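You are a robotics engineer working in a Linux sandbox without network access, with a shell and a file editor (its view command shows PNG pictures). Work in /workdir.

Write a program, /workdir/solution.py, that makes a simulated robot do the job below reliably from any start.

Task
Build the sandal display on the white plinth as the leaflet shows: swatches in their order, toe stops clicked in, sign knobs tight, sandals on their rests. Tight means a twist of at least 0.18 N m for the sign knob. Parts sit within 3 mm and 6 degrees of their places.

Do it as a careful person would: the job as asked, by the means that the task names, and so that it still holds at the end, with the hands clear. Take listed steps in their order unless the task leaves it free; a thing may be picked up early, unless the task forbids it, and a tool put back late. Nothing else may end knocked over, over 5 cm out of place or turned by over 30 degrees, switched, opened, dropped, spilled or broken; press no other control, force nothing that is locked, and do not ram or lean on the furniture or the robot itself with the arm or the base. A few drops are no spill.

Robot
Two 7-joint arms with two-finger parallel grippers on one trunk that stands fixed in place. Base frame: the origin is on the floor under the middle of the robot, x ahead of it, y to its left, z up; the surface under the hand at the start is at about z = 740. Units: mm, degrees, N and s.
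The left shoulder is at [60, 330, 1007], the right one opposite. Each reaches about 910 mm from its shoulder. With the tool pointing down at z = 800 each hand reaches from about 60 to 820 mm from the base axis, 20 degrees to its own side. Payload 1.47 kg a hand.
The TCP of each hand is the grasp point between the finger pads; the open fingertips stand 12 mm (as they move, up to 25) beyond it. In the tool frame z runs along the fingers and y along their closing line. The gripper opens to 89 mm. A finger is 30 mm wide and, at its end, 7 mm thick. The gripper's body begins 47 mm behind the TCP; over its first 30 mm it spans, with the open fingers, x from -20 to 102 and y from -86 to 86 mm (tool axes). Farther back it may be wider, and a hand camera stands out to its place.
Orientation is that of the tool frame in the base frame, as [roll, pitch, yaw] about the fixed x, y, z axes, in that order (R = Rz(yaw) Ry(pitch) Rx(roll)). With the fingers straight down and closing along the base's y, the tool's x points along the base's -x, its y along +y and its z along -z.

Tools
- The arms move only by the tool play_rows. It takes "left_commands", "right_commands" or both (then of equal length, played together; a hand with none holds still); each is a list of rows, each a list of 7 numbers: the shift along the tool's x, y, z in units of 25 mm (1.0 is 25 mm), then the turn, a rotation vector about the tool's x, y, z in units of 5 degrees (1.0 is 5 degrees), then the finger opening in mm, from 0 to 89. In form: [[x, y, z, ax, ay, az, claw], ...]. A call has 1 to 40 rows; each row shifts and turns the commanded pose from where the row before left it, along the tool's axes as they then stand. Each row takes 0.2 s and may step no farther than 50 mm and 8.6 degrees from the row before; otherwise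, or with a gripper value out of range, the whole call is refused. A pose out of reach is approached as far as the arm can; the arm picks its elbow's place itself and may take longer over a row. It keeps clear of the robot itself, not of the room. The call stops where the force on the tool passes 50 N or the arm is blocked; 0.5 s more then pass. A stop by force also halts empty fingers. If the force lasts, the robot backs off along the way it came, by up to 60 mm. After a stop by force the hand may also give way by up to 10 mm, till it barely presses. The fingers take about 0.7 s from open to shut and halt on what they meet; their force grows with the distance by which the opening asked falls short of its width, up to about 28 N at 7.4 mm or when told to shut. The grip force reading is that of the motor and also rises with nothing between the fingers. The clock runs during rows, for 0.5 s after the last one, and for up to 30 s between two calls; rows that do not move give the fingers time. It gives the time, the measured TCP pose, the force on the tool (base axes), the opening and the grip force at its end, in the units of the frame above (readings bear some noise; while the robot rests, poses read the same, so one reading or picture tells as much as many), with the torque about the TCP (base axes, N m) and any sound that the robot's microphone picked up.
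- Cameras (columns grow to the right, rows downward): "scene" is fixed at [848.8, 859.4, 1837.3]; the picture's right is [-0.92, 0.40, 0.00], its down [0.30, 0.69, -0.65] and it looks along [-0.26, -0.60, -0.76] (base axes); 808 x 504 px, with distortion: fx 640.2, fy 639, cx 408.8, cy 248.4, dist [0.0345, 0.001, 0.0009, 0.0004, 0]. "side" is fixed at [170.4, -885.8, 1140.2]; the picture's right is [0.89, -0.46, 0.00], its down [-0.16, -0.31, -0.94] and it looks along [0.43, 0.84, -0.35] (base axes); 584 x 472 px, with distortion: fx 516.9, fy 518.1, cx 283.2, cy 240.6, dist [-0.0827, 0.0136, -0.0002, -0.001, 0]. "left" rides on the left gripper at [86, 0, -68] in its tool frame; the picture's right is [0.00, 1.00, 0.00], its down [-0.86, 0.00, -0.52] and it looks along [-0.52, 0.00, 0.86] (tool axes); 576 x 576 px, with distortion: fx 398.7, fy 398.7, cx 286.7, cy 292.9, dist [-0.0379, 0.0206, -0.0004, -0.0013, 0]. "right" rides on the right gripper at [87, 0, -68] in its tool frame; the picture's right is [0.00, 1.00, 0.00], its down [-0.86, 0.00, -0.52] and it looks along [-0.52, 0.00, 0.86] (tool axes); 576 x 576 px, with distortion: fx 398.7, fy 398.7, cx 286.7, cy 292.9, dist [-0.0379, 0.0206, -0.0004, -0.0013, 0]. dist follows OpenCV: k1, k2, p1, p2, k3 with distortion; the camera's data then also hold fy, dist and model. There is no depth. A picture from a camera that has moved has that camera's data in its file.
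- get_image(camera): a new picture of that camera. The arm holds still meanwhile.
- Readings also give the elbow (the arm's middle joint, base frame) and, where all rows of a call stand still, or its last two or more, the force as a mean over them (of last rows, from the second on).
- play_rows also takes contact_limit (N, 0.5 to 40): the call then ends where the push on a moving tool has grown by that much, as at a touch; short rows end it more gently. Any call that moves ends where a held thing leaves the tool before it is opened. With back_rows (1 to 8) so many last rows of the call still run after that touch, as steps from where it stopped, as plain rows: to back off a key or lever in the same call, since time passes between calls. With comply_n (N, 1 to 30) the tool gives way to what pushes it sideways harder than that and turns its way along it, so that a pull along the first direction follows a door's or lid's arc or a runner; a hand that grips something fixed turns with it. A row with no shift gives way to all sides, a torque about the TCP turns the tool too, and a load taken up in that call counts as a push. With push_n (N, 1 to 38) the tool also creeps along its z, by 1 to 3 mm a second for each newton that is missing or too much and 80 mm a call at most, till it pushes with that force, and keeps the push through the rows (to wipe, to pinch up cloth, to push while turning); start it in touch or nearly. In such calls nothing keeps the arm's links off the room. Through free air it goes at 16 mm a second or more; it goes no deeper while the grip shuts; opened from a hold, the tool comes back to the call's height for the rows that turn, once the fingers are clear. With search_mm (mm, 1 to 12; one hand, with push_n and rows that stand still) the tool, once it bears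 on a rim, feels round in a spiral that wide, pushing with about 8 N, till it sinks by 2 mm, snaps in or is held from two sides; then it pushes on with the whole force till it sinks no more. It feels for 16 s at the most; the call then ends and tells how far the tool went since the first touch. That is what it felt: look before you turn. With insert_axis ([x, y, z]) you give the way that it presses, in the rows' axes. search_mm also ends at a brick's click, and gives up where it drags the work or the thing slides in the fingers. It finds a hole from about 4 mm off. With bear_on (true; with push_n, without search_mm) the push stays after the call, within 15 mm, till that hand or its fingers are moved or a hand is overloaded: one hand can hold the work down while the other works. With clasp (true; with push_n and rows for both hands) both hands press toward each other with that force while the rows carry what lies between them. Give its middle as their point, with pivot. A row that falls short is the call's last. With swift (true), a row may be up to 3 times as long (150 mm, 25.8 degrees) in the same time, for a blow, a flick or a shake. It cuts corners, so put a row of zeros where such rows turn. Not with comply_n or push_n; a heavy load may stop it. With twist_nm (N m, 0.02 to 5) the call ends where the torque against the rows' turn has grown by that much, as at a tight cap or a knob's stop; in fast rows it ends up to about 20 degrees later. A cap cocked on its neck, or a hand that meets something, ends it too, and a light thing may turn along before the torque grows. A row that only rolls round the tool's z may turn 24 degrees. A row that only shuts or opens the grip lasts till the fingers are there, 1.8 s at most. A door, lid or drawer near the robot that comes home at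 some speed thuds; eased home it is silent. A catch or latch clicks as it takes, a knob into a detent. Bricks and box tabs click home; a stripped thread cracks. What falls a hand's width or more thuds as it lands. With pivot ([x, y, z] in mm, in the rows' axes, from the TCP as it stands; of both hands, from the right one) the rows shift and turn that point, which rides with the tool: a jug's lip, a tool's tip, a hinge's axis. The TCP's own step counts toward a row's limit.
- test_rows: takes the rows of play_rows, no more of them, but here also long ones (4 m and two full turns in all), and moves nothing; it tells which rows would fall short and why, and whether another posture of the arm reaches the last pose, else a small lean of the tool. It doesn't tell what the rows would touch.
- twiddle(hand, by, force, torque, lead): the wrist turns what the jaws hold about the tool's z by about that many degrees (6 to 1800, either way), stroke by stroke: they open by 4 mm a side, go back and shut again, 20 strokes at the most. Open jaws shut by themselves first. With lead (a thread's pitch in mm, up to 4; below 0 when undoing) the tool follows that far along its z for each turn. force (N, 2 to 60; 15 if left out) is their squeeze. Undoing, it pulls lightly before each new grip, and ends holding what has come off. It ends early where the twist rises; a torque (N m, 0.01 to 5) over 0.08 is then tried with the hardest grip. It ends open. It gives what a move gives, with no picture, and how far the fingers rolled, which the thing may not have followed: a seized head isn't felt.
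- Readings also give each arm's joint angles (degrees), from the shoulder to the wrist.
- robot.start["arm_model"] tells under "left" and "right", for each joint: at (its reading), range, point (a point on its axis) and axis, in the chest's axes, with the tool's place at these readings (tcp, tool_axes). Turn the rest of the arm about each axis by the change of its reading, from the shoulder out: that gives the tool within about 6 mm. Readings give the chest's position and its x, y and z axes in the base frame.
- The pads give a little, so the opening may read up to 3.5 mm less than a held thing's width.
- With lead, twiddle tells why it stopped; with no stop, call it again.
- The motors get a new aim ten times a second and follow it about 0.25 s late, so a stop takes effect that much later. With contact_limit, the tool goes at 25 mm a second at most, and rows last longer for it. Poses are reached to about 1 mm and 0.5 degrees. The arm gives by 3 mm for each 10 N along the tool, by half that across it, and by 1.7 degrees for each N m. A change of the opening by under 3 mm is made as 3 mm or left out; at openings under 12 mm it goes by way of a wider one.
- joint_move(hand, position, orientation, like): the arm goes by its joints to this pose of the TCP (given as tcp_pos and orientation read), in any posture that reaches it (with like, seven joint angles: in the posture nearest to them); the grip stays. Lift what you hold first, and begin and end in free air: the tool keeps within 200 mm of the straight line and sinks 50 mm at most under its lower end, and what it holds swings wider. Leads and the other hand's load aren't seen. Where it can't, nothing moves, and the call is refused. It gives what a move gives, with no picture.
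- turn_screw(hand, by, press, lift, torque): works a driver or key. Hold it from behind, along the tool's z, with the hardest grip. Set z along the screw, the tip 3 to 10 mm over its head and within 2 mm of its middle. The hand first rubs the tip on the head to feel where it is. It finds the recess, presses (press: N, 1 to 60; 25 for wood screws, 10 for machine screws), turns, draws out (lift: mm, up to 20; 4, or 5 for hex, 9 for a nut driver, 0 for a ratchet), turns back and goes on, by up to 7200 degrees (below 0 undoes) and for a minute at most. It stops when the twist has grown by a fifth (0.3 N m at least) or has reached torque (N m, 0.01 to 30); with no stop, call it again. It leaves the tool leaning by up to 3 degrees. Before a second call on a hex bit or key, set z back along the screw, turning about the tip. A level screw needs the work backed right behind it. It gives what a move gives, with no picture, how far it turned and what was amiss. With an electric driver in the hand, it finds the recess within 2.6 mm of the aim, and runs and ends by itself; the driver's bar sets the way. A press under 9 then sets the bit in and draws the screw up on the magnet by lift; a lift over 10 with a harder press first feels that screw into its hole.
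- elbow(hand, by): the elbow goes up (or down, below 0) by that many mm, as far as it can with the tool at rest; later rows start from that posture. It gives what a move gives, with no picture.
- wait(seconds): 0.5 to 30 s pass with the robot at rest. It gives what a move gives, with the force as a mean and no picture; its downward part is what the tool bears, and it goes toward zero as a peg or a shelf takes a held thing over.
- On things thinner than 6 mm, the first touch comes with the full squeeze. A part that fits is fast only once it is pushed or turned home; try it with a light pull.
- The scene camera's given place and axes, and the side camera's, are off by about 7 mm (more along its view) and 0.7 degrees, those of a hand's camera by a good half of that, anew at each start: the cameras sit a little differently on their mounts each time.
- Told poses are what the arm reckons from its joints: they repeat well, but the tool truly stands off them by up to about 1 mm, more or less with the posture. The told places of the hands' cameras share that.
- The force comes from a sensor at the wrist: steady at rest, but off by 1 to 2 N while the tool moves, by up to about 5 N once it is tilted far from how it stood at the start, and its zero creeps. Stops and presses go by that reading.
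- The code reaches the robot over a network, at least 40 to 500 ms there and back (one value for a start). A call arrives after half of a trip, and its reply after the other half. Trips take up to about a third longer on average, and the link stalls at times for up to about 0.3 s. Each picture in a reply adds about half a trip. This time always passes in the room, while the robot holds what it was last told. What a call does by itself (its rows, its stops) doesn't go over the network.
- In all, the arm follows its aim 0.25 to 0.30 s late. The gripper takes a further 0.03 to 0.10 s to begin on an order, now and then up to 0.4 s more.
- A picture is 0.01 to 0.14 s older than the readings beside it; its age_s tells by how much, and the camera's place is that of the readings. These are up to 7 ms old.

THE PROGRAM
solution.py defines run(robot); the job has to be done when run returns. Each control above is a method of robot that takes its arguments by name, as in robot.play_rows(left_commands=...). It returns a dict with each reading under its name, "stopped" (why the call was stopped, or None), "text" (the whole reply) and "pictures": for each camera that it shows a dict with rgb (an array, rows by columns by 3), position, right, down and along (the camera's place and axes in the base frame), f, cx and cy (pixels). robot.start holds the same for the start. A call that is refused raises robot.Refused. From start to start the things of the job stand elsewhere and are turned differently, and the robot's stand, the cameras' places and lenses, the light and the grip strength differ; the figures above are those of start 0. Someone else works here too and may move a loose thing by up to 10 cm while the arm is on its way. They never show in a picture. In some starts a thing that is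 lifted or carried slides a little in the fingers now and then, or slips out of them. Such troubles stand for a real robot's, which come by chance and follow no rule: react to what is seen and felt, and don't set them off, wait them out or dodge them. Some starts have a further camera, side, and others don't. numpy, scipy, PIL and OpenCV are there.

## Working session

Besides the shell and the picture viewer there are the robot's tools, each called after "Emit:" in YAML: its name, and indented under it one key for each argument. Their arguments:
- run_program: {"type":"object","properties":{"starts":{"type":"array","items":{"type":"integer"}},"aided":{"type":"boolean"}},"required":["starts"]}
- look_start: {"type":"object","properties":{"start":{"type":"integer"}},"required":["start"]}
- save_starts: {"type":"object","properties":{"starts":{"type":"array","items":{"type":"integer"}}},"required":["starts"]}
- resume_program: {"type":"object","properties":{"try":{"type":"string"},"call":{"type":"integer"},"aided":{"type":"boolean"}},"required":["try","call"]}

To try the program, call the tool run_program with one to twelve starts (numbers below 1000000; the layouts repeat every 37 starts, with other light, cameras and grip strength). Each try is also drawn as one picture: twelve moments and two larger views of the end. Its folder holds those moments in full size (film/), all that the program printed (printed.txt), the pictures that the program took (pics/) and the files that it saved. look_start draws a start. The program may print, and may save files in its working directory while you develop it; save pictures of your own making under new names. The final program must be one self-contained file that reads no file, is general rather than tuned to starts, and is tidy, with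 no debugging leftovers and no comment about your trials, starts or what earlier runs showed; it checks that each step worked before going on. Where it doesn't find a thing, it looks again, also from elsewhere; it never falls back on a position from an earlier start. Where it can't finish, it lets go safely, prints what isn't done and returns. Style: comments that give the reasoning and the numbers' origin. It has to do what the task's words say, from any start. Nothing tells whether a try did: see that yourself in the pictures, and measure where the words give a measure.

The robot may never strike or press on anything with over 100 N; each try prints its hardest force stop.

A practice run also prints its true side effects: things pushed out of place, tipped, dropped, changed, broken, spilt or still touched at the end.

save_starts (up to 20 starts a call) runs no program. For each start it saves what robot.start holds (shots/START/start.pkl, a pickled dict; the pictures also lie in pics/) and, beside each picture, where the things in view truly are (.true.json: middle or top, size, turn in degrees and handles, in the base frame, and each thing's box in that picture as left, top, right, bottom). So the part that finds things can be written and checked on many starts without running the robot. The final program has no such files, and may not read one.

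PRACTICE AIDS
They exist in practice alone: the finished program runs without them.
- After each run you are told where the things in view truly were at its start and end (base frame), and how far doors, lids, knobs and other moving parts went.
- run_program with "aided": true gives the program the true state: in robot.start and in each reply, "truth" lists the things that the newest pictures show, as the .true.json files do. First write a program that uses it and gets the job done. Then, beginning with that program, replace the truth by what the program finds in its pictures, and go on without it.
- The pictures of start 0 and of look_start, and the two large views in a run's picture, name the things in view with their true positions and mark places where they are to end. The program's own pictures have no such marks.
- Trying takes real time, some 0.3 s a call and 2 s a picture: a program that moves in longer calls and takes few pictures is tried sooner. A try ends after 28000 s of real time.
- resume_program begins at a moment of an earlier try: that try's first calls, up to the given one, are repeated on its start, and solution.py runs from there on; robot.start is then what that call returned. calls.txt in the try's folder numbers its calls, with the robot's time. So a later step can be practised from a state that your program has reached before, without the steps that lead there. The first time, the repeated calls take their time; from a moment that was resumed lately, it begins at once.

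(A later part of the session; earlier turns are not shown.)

```bash
cd /workdir; awk '/===== 18/{p=1} /===== 19/{p=0} p' runs/032_start272/log.txt | grep "  stroke" | cut -c1-120 | head -12;  awk '/===== 18/{p=1} /===== 19/{p=0} p' runs/032_start272/log.txt | grep ease | tail -1 | cut -c1-2000; for r in 281 283 293 294 277; do echo $r; grep "  stroke\|ease\|^ *[0-9]* *[0-9]* stroke" runs/032_start$r/log.txt | awk '/  stroke/{s=s" "$6} /ease/{e=$0} /[0-9] stroke [lr]/{if(s)print s; if(e)print substr(e,1,220); s="";e=""; print} END{print s; print substr(e,1,220)}'; done
```

```text
1137 1801   stroke 0 112 0.12 [-0.3  2.4 -0.7] [-8.3 19.8 -0.6] False
1144 1813   stroke 112 112 0.12 [-0.7  1.  -0.7] [-8.9 20.4 -0.9] False
1151 1826   stroke 224 112 0.13 [ 0.   2.8 -0.8] [-10.4  19.2  -1.2] False
1157 1837   stroke 336 112 0.09 [-0.4  2.5 -0.8] [-9.1 20.1 -0.4] False
1165 1848   stroke 448 46 -0.01 [-0.5 -1.4 -0.4] [-7.3  6.2 -1.2] True
1187 1878   stroke 558 0 -0.02 [-0.6 -0.3 -0.3] [ 0.3 -0.2 -0.9] True
1221 1925   stroke 670 0 0.01 [-0.7 -0.5 -0.5] [ 0.3  0.5 -1.9] True
1255 1972   stroke 782 0 -0.01 [-0.5 -0.2 -0.3] [-0.2 -0.3 -1.9] True
1290 2020   stroke 893 0 0.0 [-0.6  0.  -0.4] [-0.  -0.5 -2.8] True
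1324 2069   stroke 1006 0 0.0 [-0.7  0.2 -0.4] [-0.1 -0.1 -2.6] True
1358 2116   stroke 1117 0 -0.01 [-0.6  0.1 -0.7] [-0.   0.2 -3.3] True
1393 2165   stroke 1229 0 0.01 [-0.4  0.2 -0.7] [-0.   0.2 -2.4] True
1734 2654   ease 23 [6, 7, 5, 6, 7, 10, 8, 10, 8, 9, 8, 8, 9, 7, 8, 12, 1, 3, 2, 0, 1, 3, 2, 3, 2, 2, 2, -1, 3, 2, 5, 3, 4, 4, 3, 4, 3, 6, 5, 3, 7, 6, 6, 5, 5, 2, 4, 5, 4, 3, 7, 6, 4, 7, 7, 7, 7, 10, 9, 6, 6, 8, 9, 8, 11, 10, 11, 8, 11, 9, 9, 9, 3, 2, 0, 2, 4, 2, 2, 1, 1, 3, 1, 4, 4, 4, 3, 4, 5, 5, 6, 1, 3, 3, 3, 5, 5, 5, 3, 6, 3, 2, 5, 3, 4, 2, 2, 3, 3, 2, 3, 4, 5, 5, 3, 4, 7, 6, 7, 6, 6, 5, 7, 8, 5, 10, 6, 10, 4, 4, 4, 6, 1, 7, 6, 7, 4, 5, 5, 4, 5, 3, 5, 6, 5, 7, 7, 8, 6, 5, 8, 9, 8, 10, 11, 5, 4, 4, 4, 4, 4, 2, 6, 3, 2, 1, 4, 3, 3, 2, 2, 3, 4, 4, 3, 5, 5, 4, 6, 6, 4, 7, 4, 9, 0, 2, 3, 2, 3, 5, 2, 1, 2, 3, 3, 5, 5, 4, 7, 2, 6, 6, 6, 5, 6, 4, 5, 6, 6, 9, 6, 7, 2, 2, 6, 4, 6, 5, 5, 5, 5, 3, 6, 6, 7, 3, 4, 3, 5, 4, 4, 6, 3, 6, 6, 6, 5, 7, 8, 4, 3, 2, 1, 1, 2, 3, 0, 3, 3, 0, 0, 3, 1, 4, 1, 4, 2, 1, 2, 4, 2, 4, 2, 4, 4, 2, 3, -1, 1, 4, 5, 2, 3, 3, 5, 4, 4, 2, 4, 3, 2, 1, 6, 4, 4, 3, 3, 5, 4, 5, 2, 5, 2, 4, 5, 3, 2, 0, 3, 2, 1, 1, 4, 5, 0, 4, 2, 3, 0, 3, 6, 2, 4, 4, 2, 1, 4, 3, -1, 4, 2, 2, 0, 1, 2, 4, 4, 3, 4, 2, 3, 4, 0, 4, 6, 5, 3, 2, 4, 3, 2, 1, 4, 0, 3, 0, 2, 1, 3, 2, 2, 2, 1, 1, 2, 2, 2, 1, 4, 4, 1, 6, 4, 6, 2, 4, 1, 3, 3, 2, 2, -1, 0, 0, 0, 1, 0, -3, -4, 3, 3, 3, 2, 4, 4, 5, 5, 3, 4, 4, 1, 2, 2, 3, 2, 3, -1, 3, 1, 1, 1, 3, -2, -1, -2, 3, 1, 1, 0, 4, 1, 1, 4, 2, 2, 1, 2, 1, 4, 7, 10, 7, 11, 13, 15, 15, 17, 18, 17, 14, 15, 11, 10, 4, 19, 21, 19, 20, 21, 17, 14, 11, 17, 20, 25, 16, 19, 15, 15, 12, 15, 21, 25, 21, 24, 15, 16, 16, 10, 22, 22, 20, 20, 16, 13, 19, 25, 23]
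281
 618  933 stroke left 0 160 -160
 0.01 0.01 0.02 0.02 0.02 0.02 -0.1
 670 1076   ease 275 [11, 11, 13, 9, 12, 14, 21, 27]
 837 1290 stroke right 0 160 -160
 -0.01 0.02 0.01 -0.0 0.0 0.03 0.02
 895 1445   ease 270 [13, 11, 19, 20, 12, 23, 21, 29]
283
 740 1166 stroke left 0 160 -160
 0.02 0.03 0.02 0.01 -0.0 0.03 -0.06
 803 1322   ease 287 [6, 7, 10, 12, 14, 14, 17, 18, 19, 22, 26, 29]
 836 1378 stroke right 0 160 -160
 0.01 0.03 0.02 0.02 0.02 0.02 -0.09
 892 1536   ease 281 [8, 8, 9, 10, 13, 16, 19, 22, 25, 23]
293
 703 1205 stroke left 0 160 -160
 0.01 0.01 0.02 0.02 0.0 0.02 -0.08
 760 1366   ease 290 [9, 11, 13, 16, 16, 22, 18, 19, 24, 23, 27]
 818 1458 stroke right 0 160 -160
 0.01 0.03 0.02 0.02 0.02 0.02 -0.05 0.01
 906 1678   ease 27 [3, 4, 4, 6, 6, 8, 8, 10, 8, 12, 11, 13, 19, 16, 15, 15, 20, 24, 20, 21, 23, 20, 18, 18, 16, 9, 21, 19, 19, 16, 12, 18, 27, 28]
294
 644  940 stroke left 20 48 -48
 0.02 0.04 0.01 0.05 -0.0 0.02 0.02 0.06 -0.02 0.01 0.04 0.01 0.01 0.04 0.01 0.03 0.0 0.0 0.04 0.02 0.01 0.01 -0.1
 806 1194   ease 77 [21, 24, 27]
 839 1236 stroke right 10 48 -48
 0.01 0.0 -0.0 0.02 -0.0 0.0 -0.02 0.0 -0.01 0.0 0.01 0.01 -0.0 0.01 -0.0 -0.0 0.01 -0.01 0.02 -0.01 0.01 0.01 -0.05 0.01
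1020 1536   ease 7 [6, 9, 8, 8, 9, 10, 16, 14, 16, 20, 20, 22, 21, 29]
277
 735 1084 stroke left 0 160 -160
 0.01 0.03 0.03 0.02 0.03 0.01 -0.07
 800 1242   ease 301 [9, 11, 12, 17, 22, 19, 22, 23, 22, 19, 17, 13, 21, 25, 31]
 841 1294 stroke right 0 160 -160
 0.02 -0.0 0.03 0.01 0.01 0.01 -0.04 0.01
 920 1478   ease 32 [7, 8, 11, 9, 10, 14, 13, 14, 23, 22, 20, 24, 22, 24, 21, 20, 20, 26, 19, 24, 19, 23, 20, 19, 16, 19, 30]
```

```bash
cd /workdir; ls; ls src dev; wc -l src/*.py; cat mk.sh; cat /tmp/ed.py
```

```text
__pycache__
dev
mk.sh
pics
runs
shots
solution.py
src
start0
v
dev:
ba.py
exp.py
fallen.py
full.py
geo.py
held.py
ins.py
lib.py
meas.py
mini.py
mock.py
mockall.sh
opt.py
remock.py
run_survey.py
shows.py

src:
a_geometry.py
b_models.py
c_vision.py
d_body.py
e_arm.py
f_parts.py
h_bench.py
i_porter.py
j_builder.py
z_run.py
   151 src/a_geometry.py
   268 src/b_models.py
   338 src/c_vision.py
   133 src/d_body.py
   349 src/e_arm.py
   387 src/f_parts.py
   427 src/h_bench.py
   493 src/i_porter.py
   305 src/j_builder.py
    14 src/z_run.py
  2865 total
#!/bin/bash
# mk.sh            final build (no #DEV lines)
# mk.sh dev [last [run-folder step]]   development build
cd /workdir
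if [ "$1" = dev ]; then
  cat src/[0a-y]_*.py dev/full.py > solution.py
  [ -n "$2" ] && [ "$2" != all ] && echo "LAST = $2" >> solution.py
  [ -n "$3" ] && python - "$3" "$4" <<'PY'
import pickle,sys,zlib,base64
D=pickle.load(open('runs/%s/data.pkl'%sys.argv[1],'rb')); k=int(sys.argv[2]); s=D['states'][k]
open('solution.py','a').write('RESUME = %r\n'%base64.b64encode(zlib.compress(pickle.dumps((k,s,D['start'])))).decode())
print('resume at call',s['call'])
PY
else
  cat src/[0a-z]_*.py | grep -v '#DEV$' > solution.py
fi
python -m py_compile solution.py && wc -l solution.py
import sys
def sub(f,a,b,n=1):
    p='/workdir/'+f; s=open(p).read()
    if s.count(a)<1 or (n==1 and s.count(a)!=1): print('!! %s: %d matches for %r'%(f,s.count(a),a[:70])); return
    open(p,'w').write(s.replace(a,b))
def between(f,a,b,new):
    "replace from the start of a up to (not including) b"
    p='/workdir/'+f; s=open(p).read(); i=s.index(a); j=s.index(b,i+1) if b else len(s)
    open(p,'w').write(s[:i]+new+s[j:])
B,C,Dd,Ee,F,H,I,J=['src/'+x+'.py' for x in 'b_models c_vision d_body e_arm f_parts h_bench i_porter j_builder'.split()]
```

```bash
cd /workdir; cat src/h_bench.py
```

```text
# ----------------------------------------------------------------------------------------------
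# The bench: what is known to stand where, and how to look at it.
# ----------------------------------------------------------------------------------------------

TABLE_HEIGHT = 740.0                   # as the task states it
WHOLE_TABLE = ((-210, 345), (-600, 500))


class Bench:
    def __init__(self, robot):
        self.link = Link(robot)
        self.arms = self.left, self.right = [Arm(self.link, name, self.surroundings) for name in ('left', 'right')]
        self.plinth, self.fixtures = plinth_shape(), fixture_boxes()
        self.kit = None
        self.parts = []
        # Till they are seen, the leaflet may be anywhere behind the board, and the parts anywhere on it.
        self.leaflet = box((0, 250), (-280, 390), (-20, 330), pose((220, 0, -20), spin(Y * 30)))
        self.unseen = np.vstack([box((-220, 300), (-500, 500), (-40, 50)),
                                 box((-60, 100), (380, 440), (0, 195)), box((-60, 100), (-440, -380), (0, 195))])

    def other(self, arm):
        return self.right if arm is self.left else self.left

    def nearer(self, point):
        """The arm for a place; the one that is already at work keeps it if the place is near the middle."""
        return min(self.arms, key=lambda arm: np.linalg.norm(point - arm.shoulder) + 60 * self.parked(arm))

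    def things(self, without=()):
        """Boxes of all that stands on the table."""
        boxes = [moved(self.fixtures, self.kit)]
        boxes += [part.boxes() for part in self.parts if part.pose is not None and part not in without]
        return np.vstack(boxes)

    def surroundings(self, without=()):
        if self.kit is None:
            return box((200, 1500), (-1500, 1500), (0, TABLE_HEIGHT + 215))
        # Other people's things begin 80 mm beyond the board's right edge: small cubes, then taller ones.
        zones = np.vstack([self.leaflet, self.unseen, box((105, 290), (-700, -517), (-40, 3)),
                           box((-300, 600), (-1200, -700), (-40, 200))])
        boxes = [self.things(without), moved(zones, self.kit)]
        # A fallen part may stand in a seat again, or lean on something near the place of its fall.
        for part in self.parts:
            boxes += [moved(part.shape.boxes, T) for T in part.seats]
            if part.seats and part.pose is None:
                half, foot = 0.6 * part.shape.size.max(), (*part.lost_at[:2], self.kit[2, 3])
                boxes.append(box((-half, half), (-half, half), (-40, half), pose(foot)))
        return np.vstack(boxes)

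    def obstacles(self, arm, without=()):
        return np.vstack([self.surroundings(without), grown(self.other(arm).own_boxes(), 10)])

    def way_to(self, arm, T, opening=None, tries=0):
        start, obstacles, hand = arm.stance(), self.obstacles(arm), arm.hand()
        for goal in arm.stances(T):
            ends = start, goal, hand, hand if opening is None else hand_boxes(opening), obstacles
            way = arm.route(*ends) or arm.detour(*ends, tries)
            if way and arm.reaches(way):
                return way
        return None

    def go(self, arm, T, opening=None):
        way = self.way_to(arm, T, opening, 1000)
        if not way:
            self.unwind(arm)
            way = self.way_to(arm, T, opening, 2000)
        if not way:
            raise Trouble(f'the {arm.name} arm finds no free way')
        arm.follow(way, opening)

    def unwind(self, arm):
        """To an easy posture, high over the arm's own side, from which most ways are open."""
        here, way = arm.stance(), None
        for out, up in ((430, 60), (380, 130), (480, 0)):
            place = arm.shoulder + out * unit((here.p - arm.shoulder) * (1, 1, 0)) + Z * up
            heading = arm.bearing(place) + np.clip(here.heading - arm.bearing(here.p), -90, 90)
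            way = way or self.way_to(arm, pose(place, tool_axes(heading)), tries=600)
        if way:
            arm.follow(way)
        if not way or arm.twisted():
            arm.untwist(self.obstacles(arm))

    def berth_of(self, arm):
        """Out to its own side and high up, where the other arm has the whole plinth."""
        return arm.shoulder + (250, arm.side * 260, 90)

    def parked(self, arm):
        return np.linalg.norm(arm.tool()[:3, 3] - self.berth_of(arm)) < 30

    def park(self, arm):
        place = self.berth_of(arm)
        for _ in range(3):
            here = arm.stance()
            roll = np.clip(here.heading - arm.bearing(here.p), -120, 120)
            for turn in (roll, 0, -roll):
                way = not self.parked(arm) and self.way_to(arm, pose(place, tool_axes(arm.bearing(place) + turn)))
                if way:
                    arm.follow(way)
            if self.parked(arm):
                if arm.twisted():
                    arm.untwist(self.obstacles(arm))
                return
            self.unwind(arm)
        raise Trouble(f'the {arm.name} arm finds no way aside')

    def use(self, arm):
        """Give an arm the whole table, unless a part is being passed from hand to hand."""
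        if not self.other(arm).part:
            self.park(self.other(arm))
            if arm.twisted() and not arm.part:
                self.park(arm)
        return arm

    def discount(self, views, without=()):
        """Make the views pass over the edges of all that is known."""
        things = [(part.shape, part.pose) for part in self.parts if part.pose is not None and part not in without]
        for view in views:
            view.discount(things, *(moved(boxes, self.kit) for boxes in (self.fixtures[1:], TABLE_TOP, self.leaflet)))

    def snap(self, arm):
        view = arm.view()
        view.others = self.other(arm).own_boxes()
        keep(view, arm, self)  #DEV
        return view

    def look(self, arm, points, distance, prefer=None, without=(), leans=(-20, 0, 20, 40)):
        """A picture of some points from about that distance.

        prefer(sight, tools) gives further costs, in seconds, for the lines of sight on offer."""
        points = np.atleast_2d(points)
        middle = (points.min(0) + points.max(0)) / 2
        rolls, leans, scales = np.reshape(np.meshgrid(np.arange(-165, 166, 22), leans, (1, 1.25, 1.6, 2)), (3, -1))
        axes = tool_axes(arm.bearing(middle) + rolls, leans)
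        sight = axes @ CAMERA[:3, 2]
        tools = pose(middle - sight * (distance * scales)[:, None] - axes @ CAMERA[:3, 3], axes)
        gaps, strain = arm.room(tools, hand_boxes(WIDE_OPEN), self.obstacles(arm))
        cost = 4 * strain + 12 * (scales - 1) + np.where(gaps < 13, np.inf, 0)
        cost += prefer(sight, tools) if prefer else 0
        here, things = arm.stance(), grown(self.things(without), -1) if self.kit is not None else ()
        for k in np.nonzero(np.isfinite(cost))[0]:
            eye = apply(tools[k], CAMERA[:3, 3])
            cost[k] += 25 * np.mean(ray_lengths(eye, points - eye, things) < 1)
            cost[k] += 0.6 * here.seconds_to(Stance.near(tools[k], arm.bearing(middle) + rolls[k]))
        for attempt in range(16):
            k = cost.argmin()
            way = np.isfinite(cost[k]) and self.way_to(arm, tools[k], WIDE_OPEN)
            if way:
                arm.follow(way, WIDE_OPEN)
                return self.snap(arm)
            cost += 6 * (np.linalg.norm(spin_of(axes[k].T @ axes), axis=1) < 30)
            cost[k] = np.inf
            if attempt == 7:
                self.unwind(arm)
        raise Trouble(f'the {arm.name} arm finds no place to look from')

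    def find_kit(self):
        """Find the plinth, learn from it how the hands' cameras truly sit, and survey the board."""
        height = TABLE_HEIGHT - TABLE_Z
        first = [View(self.link.robot.start['pictures'][arm.name], arm.told(), arm.width(), arm.seat)
                 for arm in self.arms]
        kit = find_plinth(self.plinth, first, height)
        for arm, x in ((self.left, 500), (self.right, 500), (self.left, 650), (self.right, 400)):
            if kit is None:
                first.append(self.look(self.use(arm), (x, 60 * arm.side, height), 480, leans=(10, 25, 40)))
                kit = find_plinth(self.plinth, first[::-1], height)
        if kit is None:
            raise Trouble('the plinth was not found')
        self.kit, views, touches = kit, [], []
        for arm in self.arms:
            self.use(arm)
            rolls = np.array([-140, -70, 0, 70, 140])
            if arm.stance().heading > arm.bearing(kit[:3, 3]):
                rolls = rolls[::-1]
            own = [self.look_at_plinth(arm, (0, 0, 0), 330, *turn) for turn in zip(rolls, (10, 45, -5, 40, 15))]
            arm.seat.white = white_of(own, self.kit)
            self.kit, found = calibrate(self.plinth, self.kit, own, self.fixtures, False)
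            if np.median(found) < 0.4:
                raise Trouble(f'the {arm.name} camera does not show the plinth well enough')
            touches.append(self.touch_plinth(arm))
            # Pictures from as close as at work tell a camera's shift from its turn.
            own += [self.look_at_plinth(arm, (x, 110 * arm.side, 0), 190, roll, 10) for x, roll in ((110, 60), (-100, -60))]
            views += self.survey(arm) + own
        self.kit[2, 3] = np.mean(touches)
        for arm, touch in zip(self.arms, touches):
            arm.seat.offset[2] = self.kit[2, 3] - touch
        for view in views:
            view.update()
        # The survey sees the plinth from far aside, which tells its turn from that of the cameras.
        for _ in range(2):
            self.kit = calibrate(self.plinth, self.kit, views, self.fixtures, True)[0]
        log('kit', self.kit[:3, 3], round(yaw_of(self.kit), 2), touches, [arm.seat.offset for arm in self.arms])  #DEV
        return views

    def look_at_plinth(self, arm, spot, distance, roll, lean):
        point = apply(self.kit, spot)
        wanted = tool_axes(arm.bearing(point) + roll, lean)
        return self.look(arm, point, distance, leans=(-5, 10, 25, 45), prefer=lambda sight, tools: (
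            np.linalg.norm(spin_of(wanted.T @ tools[:, :3, :3]), axis=1)))

    def touch_plinth(self, arm):
        """The height of the plinth's top as this arm reckons it, by a light touch of the fingertips."""
        spot, opening = apply(self.kit, (-70, 0, 0)), 40.0
        here = arm.stance()
        heading = arm.bearing(spot) + np.clip(here.heading - arm.bearing(here.p), -120, 120)
        self.go(arm, pose(spot + Z * 110, tool_axes(heading)), opening)
        arm.straight_to(pose(spot + Z * (fingertip(opening) + 10), tool_axes(heading)))
        if not arm.shift(Z * -22, mm=1.5, contact_limit=3)['stopped']:
            raise Trouble('the plinth is not where it was seen')
        height = arm.told()[2, 3] - fingertip(arm.width())
        arm.shift(Z * 100)
        return height

    def survey(self, arm):
        """Four pictures of the arm's half of the board, each slanted another way."""
        views = []
        for x, y, slant in ((-130, 370, (0.15, -0.1)), (-40, 330, (-0.3, 0.35)), (70, 340, (0.35, 0.3)), (170, 330, (0, -0.1))):
            wanted = unit((slant[0], slant[1] * arm.side, -1))
            views.append(self.look(arm, apply(self.kit, (x, y * arm.side, BOARD_Z)), 400, leans=(0, 15, 30, 45),
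                                   prefer=lambda sight, tools: 0.4 * angle(sight, wanted)))
        return views

    def read_leaflet(self):
        """Find where the leaflet stands, and read the swatches' order, far to near, from its plan."""
        shape, views = leaflet_shape(), []

        def facing(sight, tools):
            return 0.5 * angle(sight, (0.8, 0, -0.6))

        def best(poses, doubt, reaches):
            return max((fit(shape, T, views, (), doubt, reaches) for T in poses), key=lambda result: result[1])

        for arm, y in ((self.right, 0), (self.left, 60), (self.right, -80)):
            views.append(self.look(self.use(arm), apply(self.kit, (300, y, 70)), 400, facing, leans=(-40, -25, -10)))
            # Its long lines tell distance and turn wherever it stands sideways; that is scanned next.
            T = best([self.kit @ pose((x, 0, TABLE_Z + 3), spin(Z * yaw)) for x in range(205, 311, 15)
                      for yaw in range(-12, 13, 4)], ON_SURFACE, (12, 7, 3))[0]
            T = best([T @ pose(Y * aside) for aside in range(-240, 241, 6)], ON_SURFACE, (5, 3))[0]
            T, share, _ = best([T], (9, 9, 2, 1, 2, 5), (6, 4, 3, 2, 2))
            log('leaflet', (inverse(self.kit) @ T)[:3, 3], yaw_of(T), share)  #DEV
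            if share > 0.5:
                self.leaflet = grown(moved(shape.boxes, inverse(self.kit) @ T), 5)
                view = self.look(arm, apply(T, on_leaflet(0.77, 0.15)), 200, facing, leans=(-40, -25, -10, 5))
                order = swatch_order(view, fit(shape, T, [view], (), (2, 2, 1, 0.3, 0.3, 0.3), (6, 4, 3, 2, 2))[0])
                if order:
                    return order
        raise Trouble('the leaflet could not be read')

    def spot(self, parts, views):
        """Give those of the parts a pose that the views show at a place not taken by another."""
        offers, things = [], self.things()
        for shape in {part.shape for part in parts}:
            alike = [part for part in parts if part.shape is shape]
            count = 8 if alike[0].colour == 'black' else 2 + len(alike)
            offers += [(share, T, shape) for share, T in sightings(alike[0], views, self.kit, things, WHOLE_TABLE, count)]
        for share, T, shape in sorted(offers, key=lambda offer: -offer[0]):
            waiting = [part for part in parts if part.shape is shape and part.pose is None]
            if waiting and share > 0.3 and self.vacant(shape, T):
                waiting[0].pose, waiting[0].sure = T, False
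                log('spot', waiting[0].name, share, self.where(waiting[0]))  #DEV

    def where(self, part):  #DEV
        return apply(inverse(self.kit), part.middle()).round(1), round(part.tilt(), 1), round(yaw_of(part.pose), 1), truth_error(part)  #DEV

    def vacant(self, shape, T):
        others = [part.boxes() for part in self.parts if part.pose is not None]
        return not others or clearance(grown(moved(shape.boxes, T), -5)[None], np.vstack(others))[0] > 0

    def searches(self, part):
        """Ever wider searches, as pictures and the area to scan: round the place of loss, then the whole table."""
        if part.lost_at is not None:
            x, y, _ = apply(inverse(self.kit), part.lost_at)
            point, views = apply(self.kit, (x, y, BOARD_Z)), []
            for distance in (380, 300):
                for _ in range(3):
                    views.append(self.look(self.use(self.nearer(point)), point, distance, from_new_side(views, 40),
                                           leans=(-15, 0, 15, 30, 45)))
                yield views, ((x - 240, x + 240), (y - 240, y + 240))
        for arm in sorted(self.arms, key=self.parked):
            for y in (330, 90):
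                views = []
                for x in (-110, 190, -50, 130, 40):
                    views.append(self.look(self.use(arm), apply(self.kit, (x, y * arm.side, BOARD_Z)), 400,
                                           from_new_side(views, 35), leans=(-15, 0, 15, 30, 45)))
                yield views, (WHOLE_TABLE[0], (y * arm.side - 260, y * arm.side + 260))

    def confirm(self, part, view, doubt=STANDING, more=0.0):
        """Whether a picture shows the part about where it is thought to be; if so, refine its pose.

        One picture tells little along its line of sight, so the part's height is mostly kept."""
        T, share, length = fit(part.shape, part.pose, [view], self.things([part]), doubt, (12, 8, 5, 3, 2, 2))
        log('confirm', part.name, share, length, (T - part.pose)[:3, 3], spin_of(T[:3, :3] @ part.pose[:3, :3].T))  #DEV
        show(part, T, view, self, 'confirm %.2f' % share)  #DEV
        if share < part.proof + more or length < 60:
            return False
        part.pose = T
        return True

    def close_look(self, part, views):
        points = apply(part.pose, part.shape.middle + np.vstack([np.eye(3), -np.eye(3)]) * part.shape.size * 0.3)
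        distance = 150 + 0.65 * part.shape.size.max()
        views.append(self.look(self.use(self.nearer(part.middle())), points, distance, from_new_side(views, 45), [part]))

    def examine(self, part):
        """Close pictures from several sides tell the part's pose, and that it is this part.

        The dark parts are told apart here: a place that shows another one is handed over to it."""
        views, x, y = [], *apply(inverse(self.kit), part.middle())[:2]
        reach = 45 + part.shape.size.max() / 2
        area = ((x - reach, x + reach), (y - reach, y + reach))
        rivals = {other.shape: other for other in self.parts if other.colour == part.colour == 'black' and not other.sure}
        self.close_look(part, views)
        for _ in range(4):
            self.close_look(part, views)
            near = [other for other in self.parts if other.pose is not None and other.colour == part.colour == 'black'
                    and np.linalg.norm(other.middle() - part.middle()) < 20]
            things = self.things(near + [part])
            if not part.colour:
                self.discount([view for view in views if view.news is None], [part])
            T, share, length = fit(part.shape, part.pose, views, things, (8, 8, 3, 6, 6, 8))
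            offers = [(share * min(1.0, length / 200) + 0.02, T, part)]
            if part.colour and (share < 0.5 or not part.sure):
                for kind in {**rivals, part.shape: part}.values():
                    offers += [(share, T, kind) for share, T in sightings(kind, views, self.kit, things, area, 2)
                               if np.linalg.norm(apply(T, kind.shape.middle) - part.middle()) < 30]
            share, T, kind = max(offers, key=lambda offer: offer[0])
            log('examine', part.name, [(k.name, round(s, 2), round(angle(P[:3, 2], Z))) for s, P, k in offers])  #DEV
            for view in views[-2:]: show(kind, T, view, self, 'examine %.2f' % share)  #DEV
            if share < kind.proof:
                if len(views) < 3:
                    continue
                return False
            if kind is not part:
                self.hand_over(kind.shape, T)
                return False
            if part.sure or not part.doubles:
                break
            poses = [T] + [T @ double for double in part.doubles]
            # Parts come upright unless they have toppled, so that pose needs less proof.
            scores = [part.evidence(P, views, things) + 25 * (P[2, 2] > 0.8) for P in poses]
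            part.pose = T = fit(part.shape, poses[np.argmax(scores)], views, things, reaches=(4, 3, 2, 2))[0]
            log('doubles', np.round(scores))  #DEV
            if np.diff(np.sort(scores))[-1] > 22:
                break
        # Pictures tell heights least well: a part that seems to reach just into the floor stands on it.
        x, y, z = apply(inverse(self.kit) @ T, part.shape.vertices).T
        under = (floor_height(x, y) - z).max()
        part.pose, part.sure, part.seats = levelled(shifted(T, Z * under * (0 < under < 2.5)), part), True, []
        log('located', part.name, self.where(part))  #DEV
        return True

    def hand_over(self, shape, T):
        """One of the parts of this shape that has not been seen from close by is at T."""
        unsure = [part for part in self.parts if part.shape is shape and not part.sure]
        if unsure:
            part = min(unsure, key=lambda p: 0 if p.pose is None else np.linalg.norm((p.pose - T)[:3, 3]))
            part.pose = T

    def locate(self, part):
        """Make sure where a part is: by a close look where it is thought to be, or else at what a search turns up."""
        if part.pose is not None:
            if self.examine(part):
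                return
            part.lose(part.middle())
        for views, area in self.searches(part):
            self.discount(views)
            offers = sightings(part, views, self.kit, self.things(), area, 6 if part.colour == 'black' else 3, fallen=True)
            log('search', part.name, [(round(share, 2), apply(inverse(self.kit) @ T, part.shape.middle).round()) for share, T in offers[:4]])  #DEV
            tried = []
            for share, T in offers:
                point = apply(T, part.shape.middle)
                new = all(np.linalg.norm(point - other) > part.shape.size.max() / 2 for other in tried)
                if new and len(tried) < 3 and share > 0.27 and self.vacant(part.shape, T):
                    tried.append(point)
                    part.pose = T
                    if self.examine(part):
                        return
                    part.pose = None
        raise Lost(f'the {part.name} was not found')

    def check_plinth(self):
        """The board is loose. If it has been pushed, all that stands on it has gone along; returns that motion."""
        views, arm = [], self.use(min(self.arms, key=self.parked))
        for _ in range(2):
            views.append(self.look(arm, self.kit[:3, 3], 380, from_new_side(views, 40), leans=(0, 15, 30, 45)))
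        things = self.things()[3:]
        starts = [self.kit] + [T for T in [find_plinth(self.plinth, views, self.kit[2, 3])] if T is not None]
        T, share, _ = max((fit(self.plinth, T, views, things, ON_SURFACE, (16, 10, 5, 3, 2, 2)) for T in starts),
                          key=lambda result: result[1])
        motion = T @ inverse(self.kit)
        log('plinth', round(share, 2), (T - self.kit)[:3, 3], round(yaw_of(motion), 2))  #DEV
        if share > max(0.3, 0.08 + fit(self.plinth, self.kit, views, things, (0.1,) * 6, (2,))[1]) and (
                np.linalg.norm((T - self.kit)[:3, 3]) > 1.5 or abs(yaw_of(motion)) > 0.5):
            for part in self.parts:
                if part.pose is not None and floor_height(*apply(inverse(self.kit), part.middle())[:2]) > TABLE_Z:
                    part.pose = motion @ part.pose
                part.seats = [motion @ seat for seat in part.seats]
            self.leaflet, self.kit = moved(self.leaflet, inverse(T) @ self.kit), T
            return motion
        return np.eye(4)


def swatch_order(view, leaflet):
    """The colours of the five dots in the leaflet's plan, or None if they are not clear.

    Only the dots' differences from their mean count, so cast, exposure and blur drop out."""
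    dots = apply(leaflet, on_leaflet(0.7225, np.linspace(0.1937, 0.0567, 5)))
    seen, known = (np.log(rgb + 6) - np.log(rgb + 6).mean(0) for rgb in (
        view.sample(view.picture(), view.project(dots)[None])[0], np.array(list(PRINTED.values()), float)))
    order = linear_sum_assignment(-seen @ known.T)[1]
    likeness = np.corrcoef(seen.ravel(), known[order].ravel())[0, 1]
    log('order', order, likeness)  #DEV
    return [list(PRINTED)[k] for k in order] if likeness > 0.85 and view.shows(dots).all() else None


def from_new_side(views, degrees):
    """A preference for lines of sight that are steep, yet that far from all earlier ones."""
    def prefer(sight, tools):
        short = sum(np.maximum(degrees - angle(sight, view.camera[:3, 2]), 0) for view in views)
        return 0.4 * short + 0.08 * np.maximum(angle(sight, -Z) - (35 if views else 0), 0)
    return prefer


def levelled(T, part):
    """A round part that lies or leans, turned about its own axis so that its y is level."""
    if part.turns < 24 or angle(T[:3, 2], Z) < 4:
        return T
    return T @ pose(R=spin(Z * np.degrees(np.arctan2(T[2, 1], T[2, 0]))))
```

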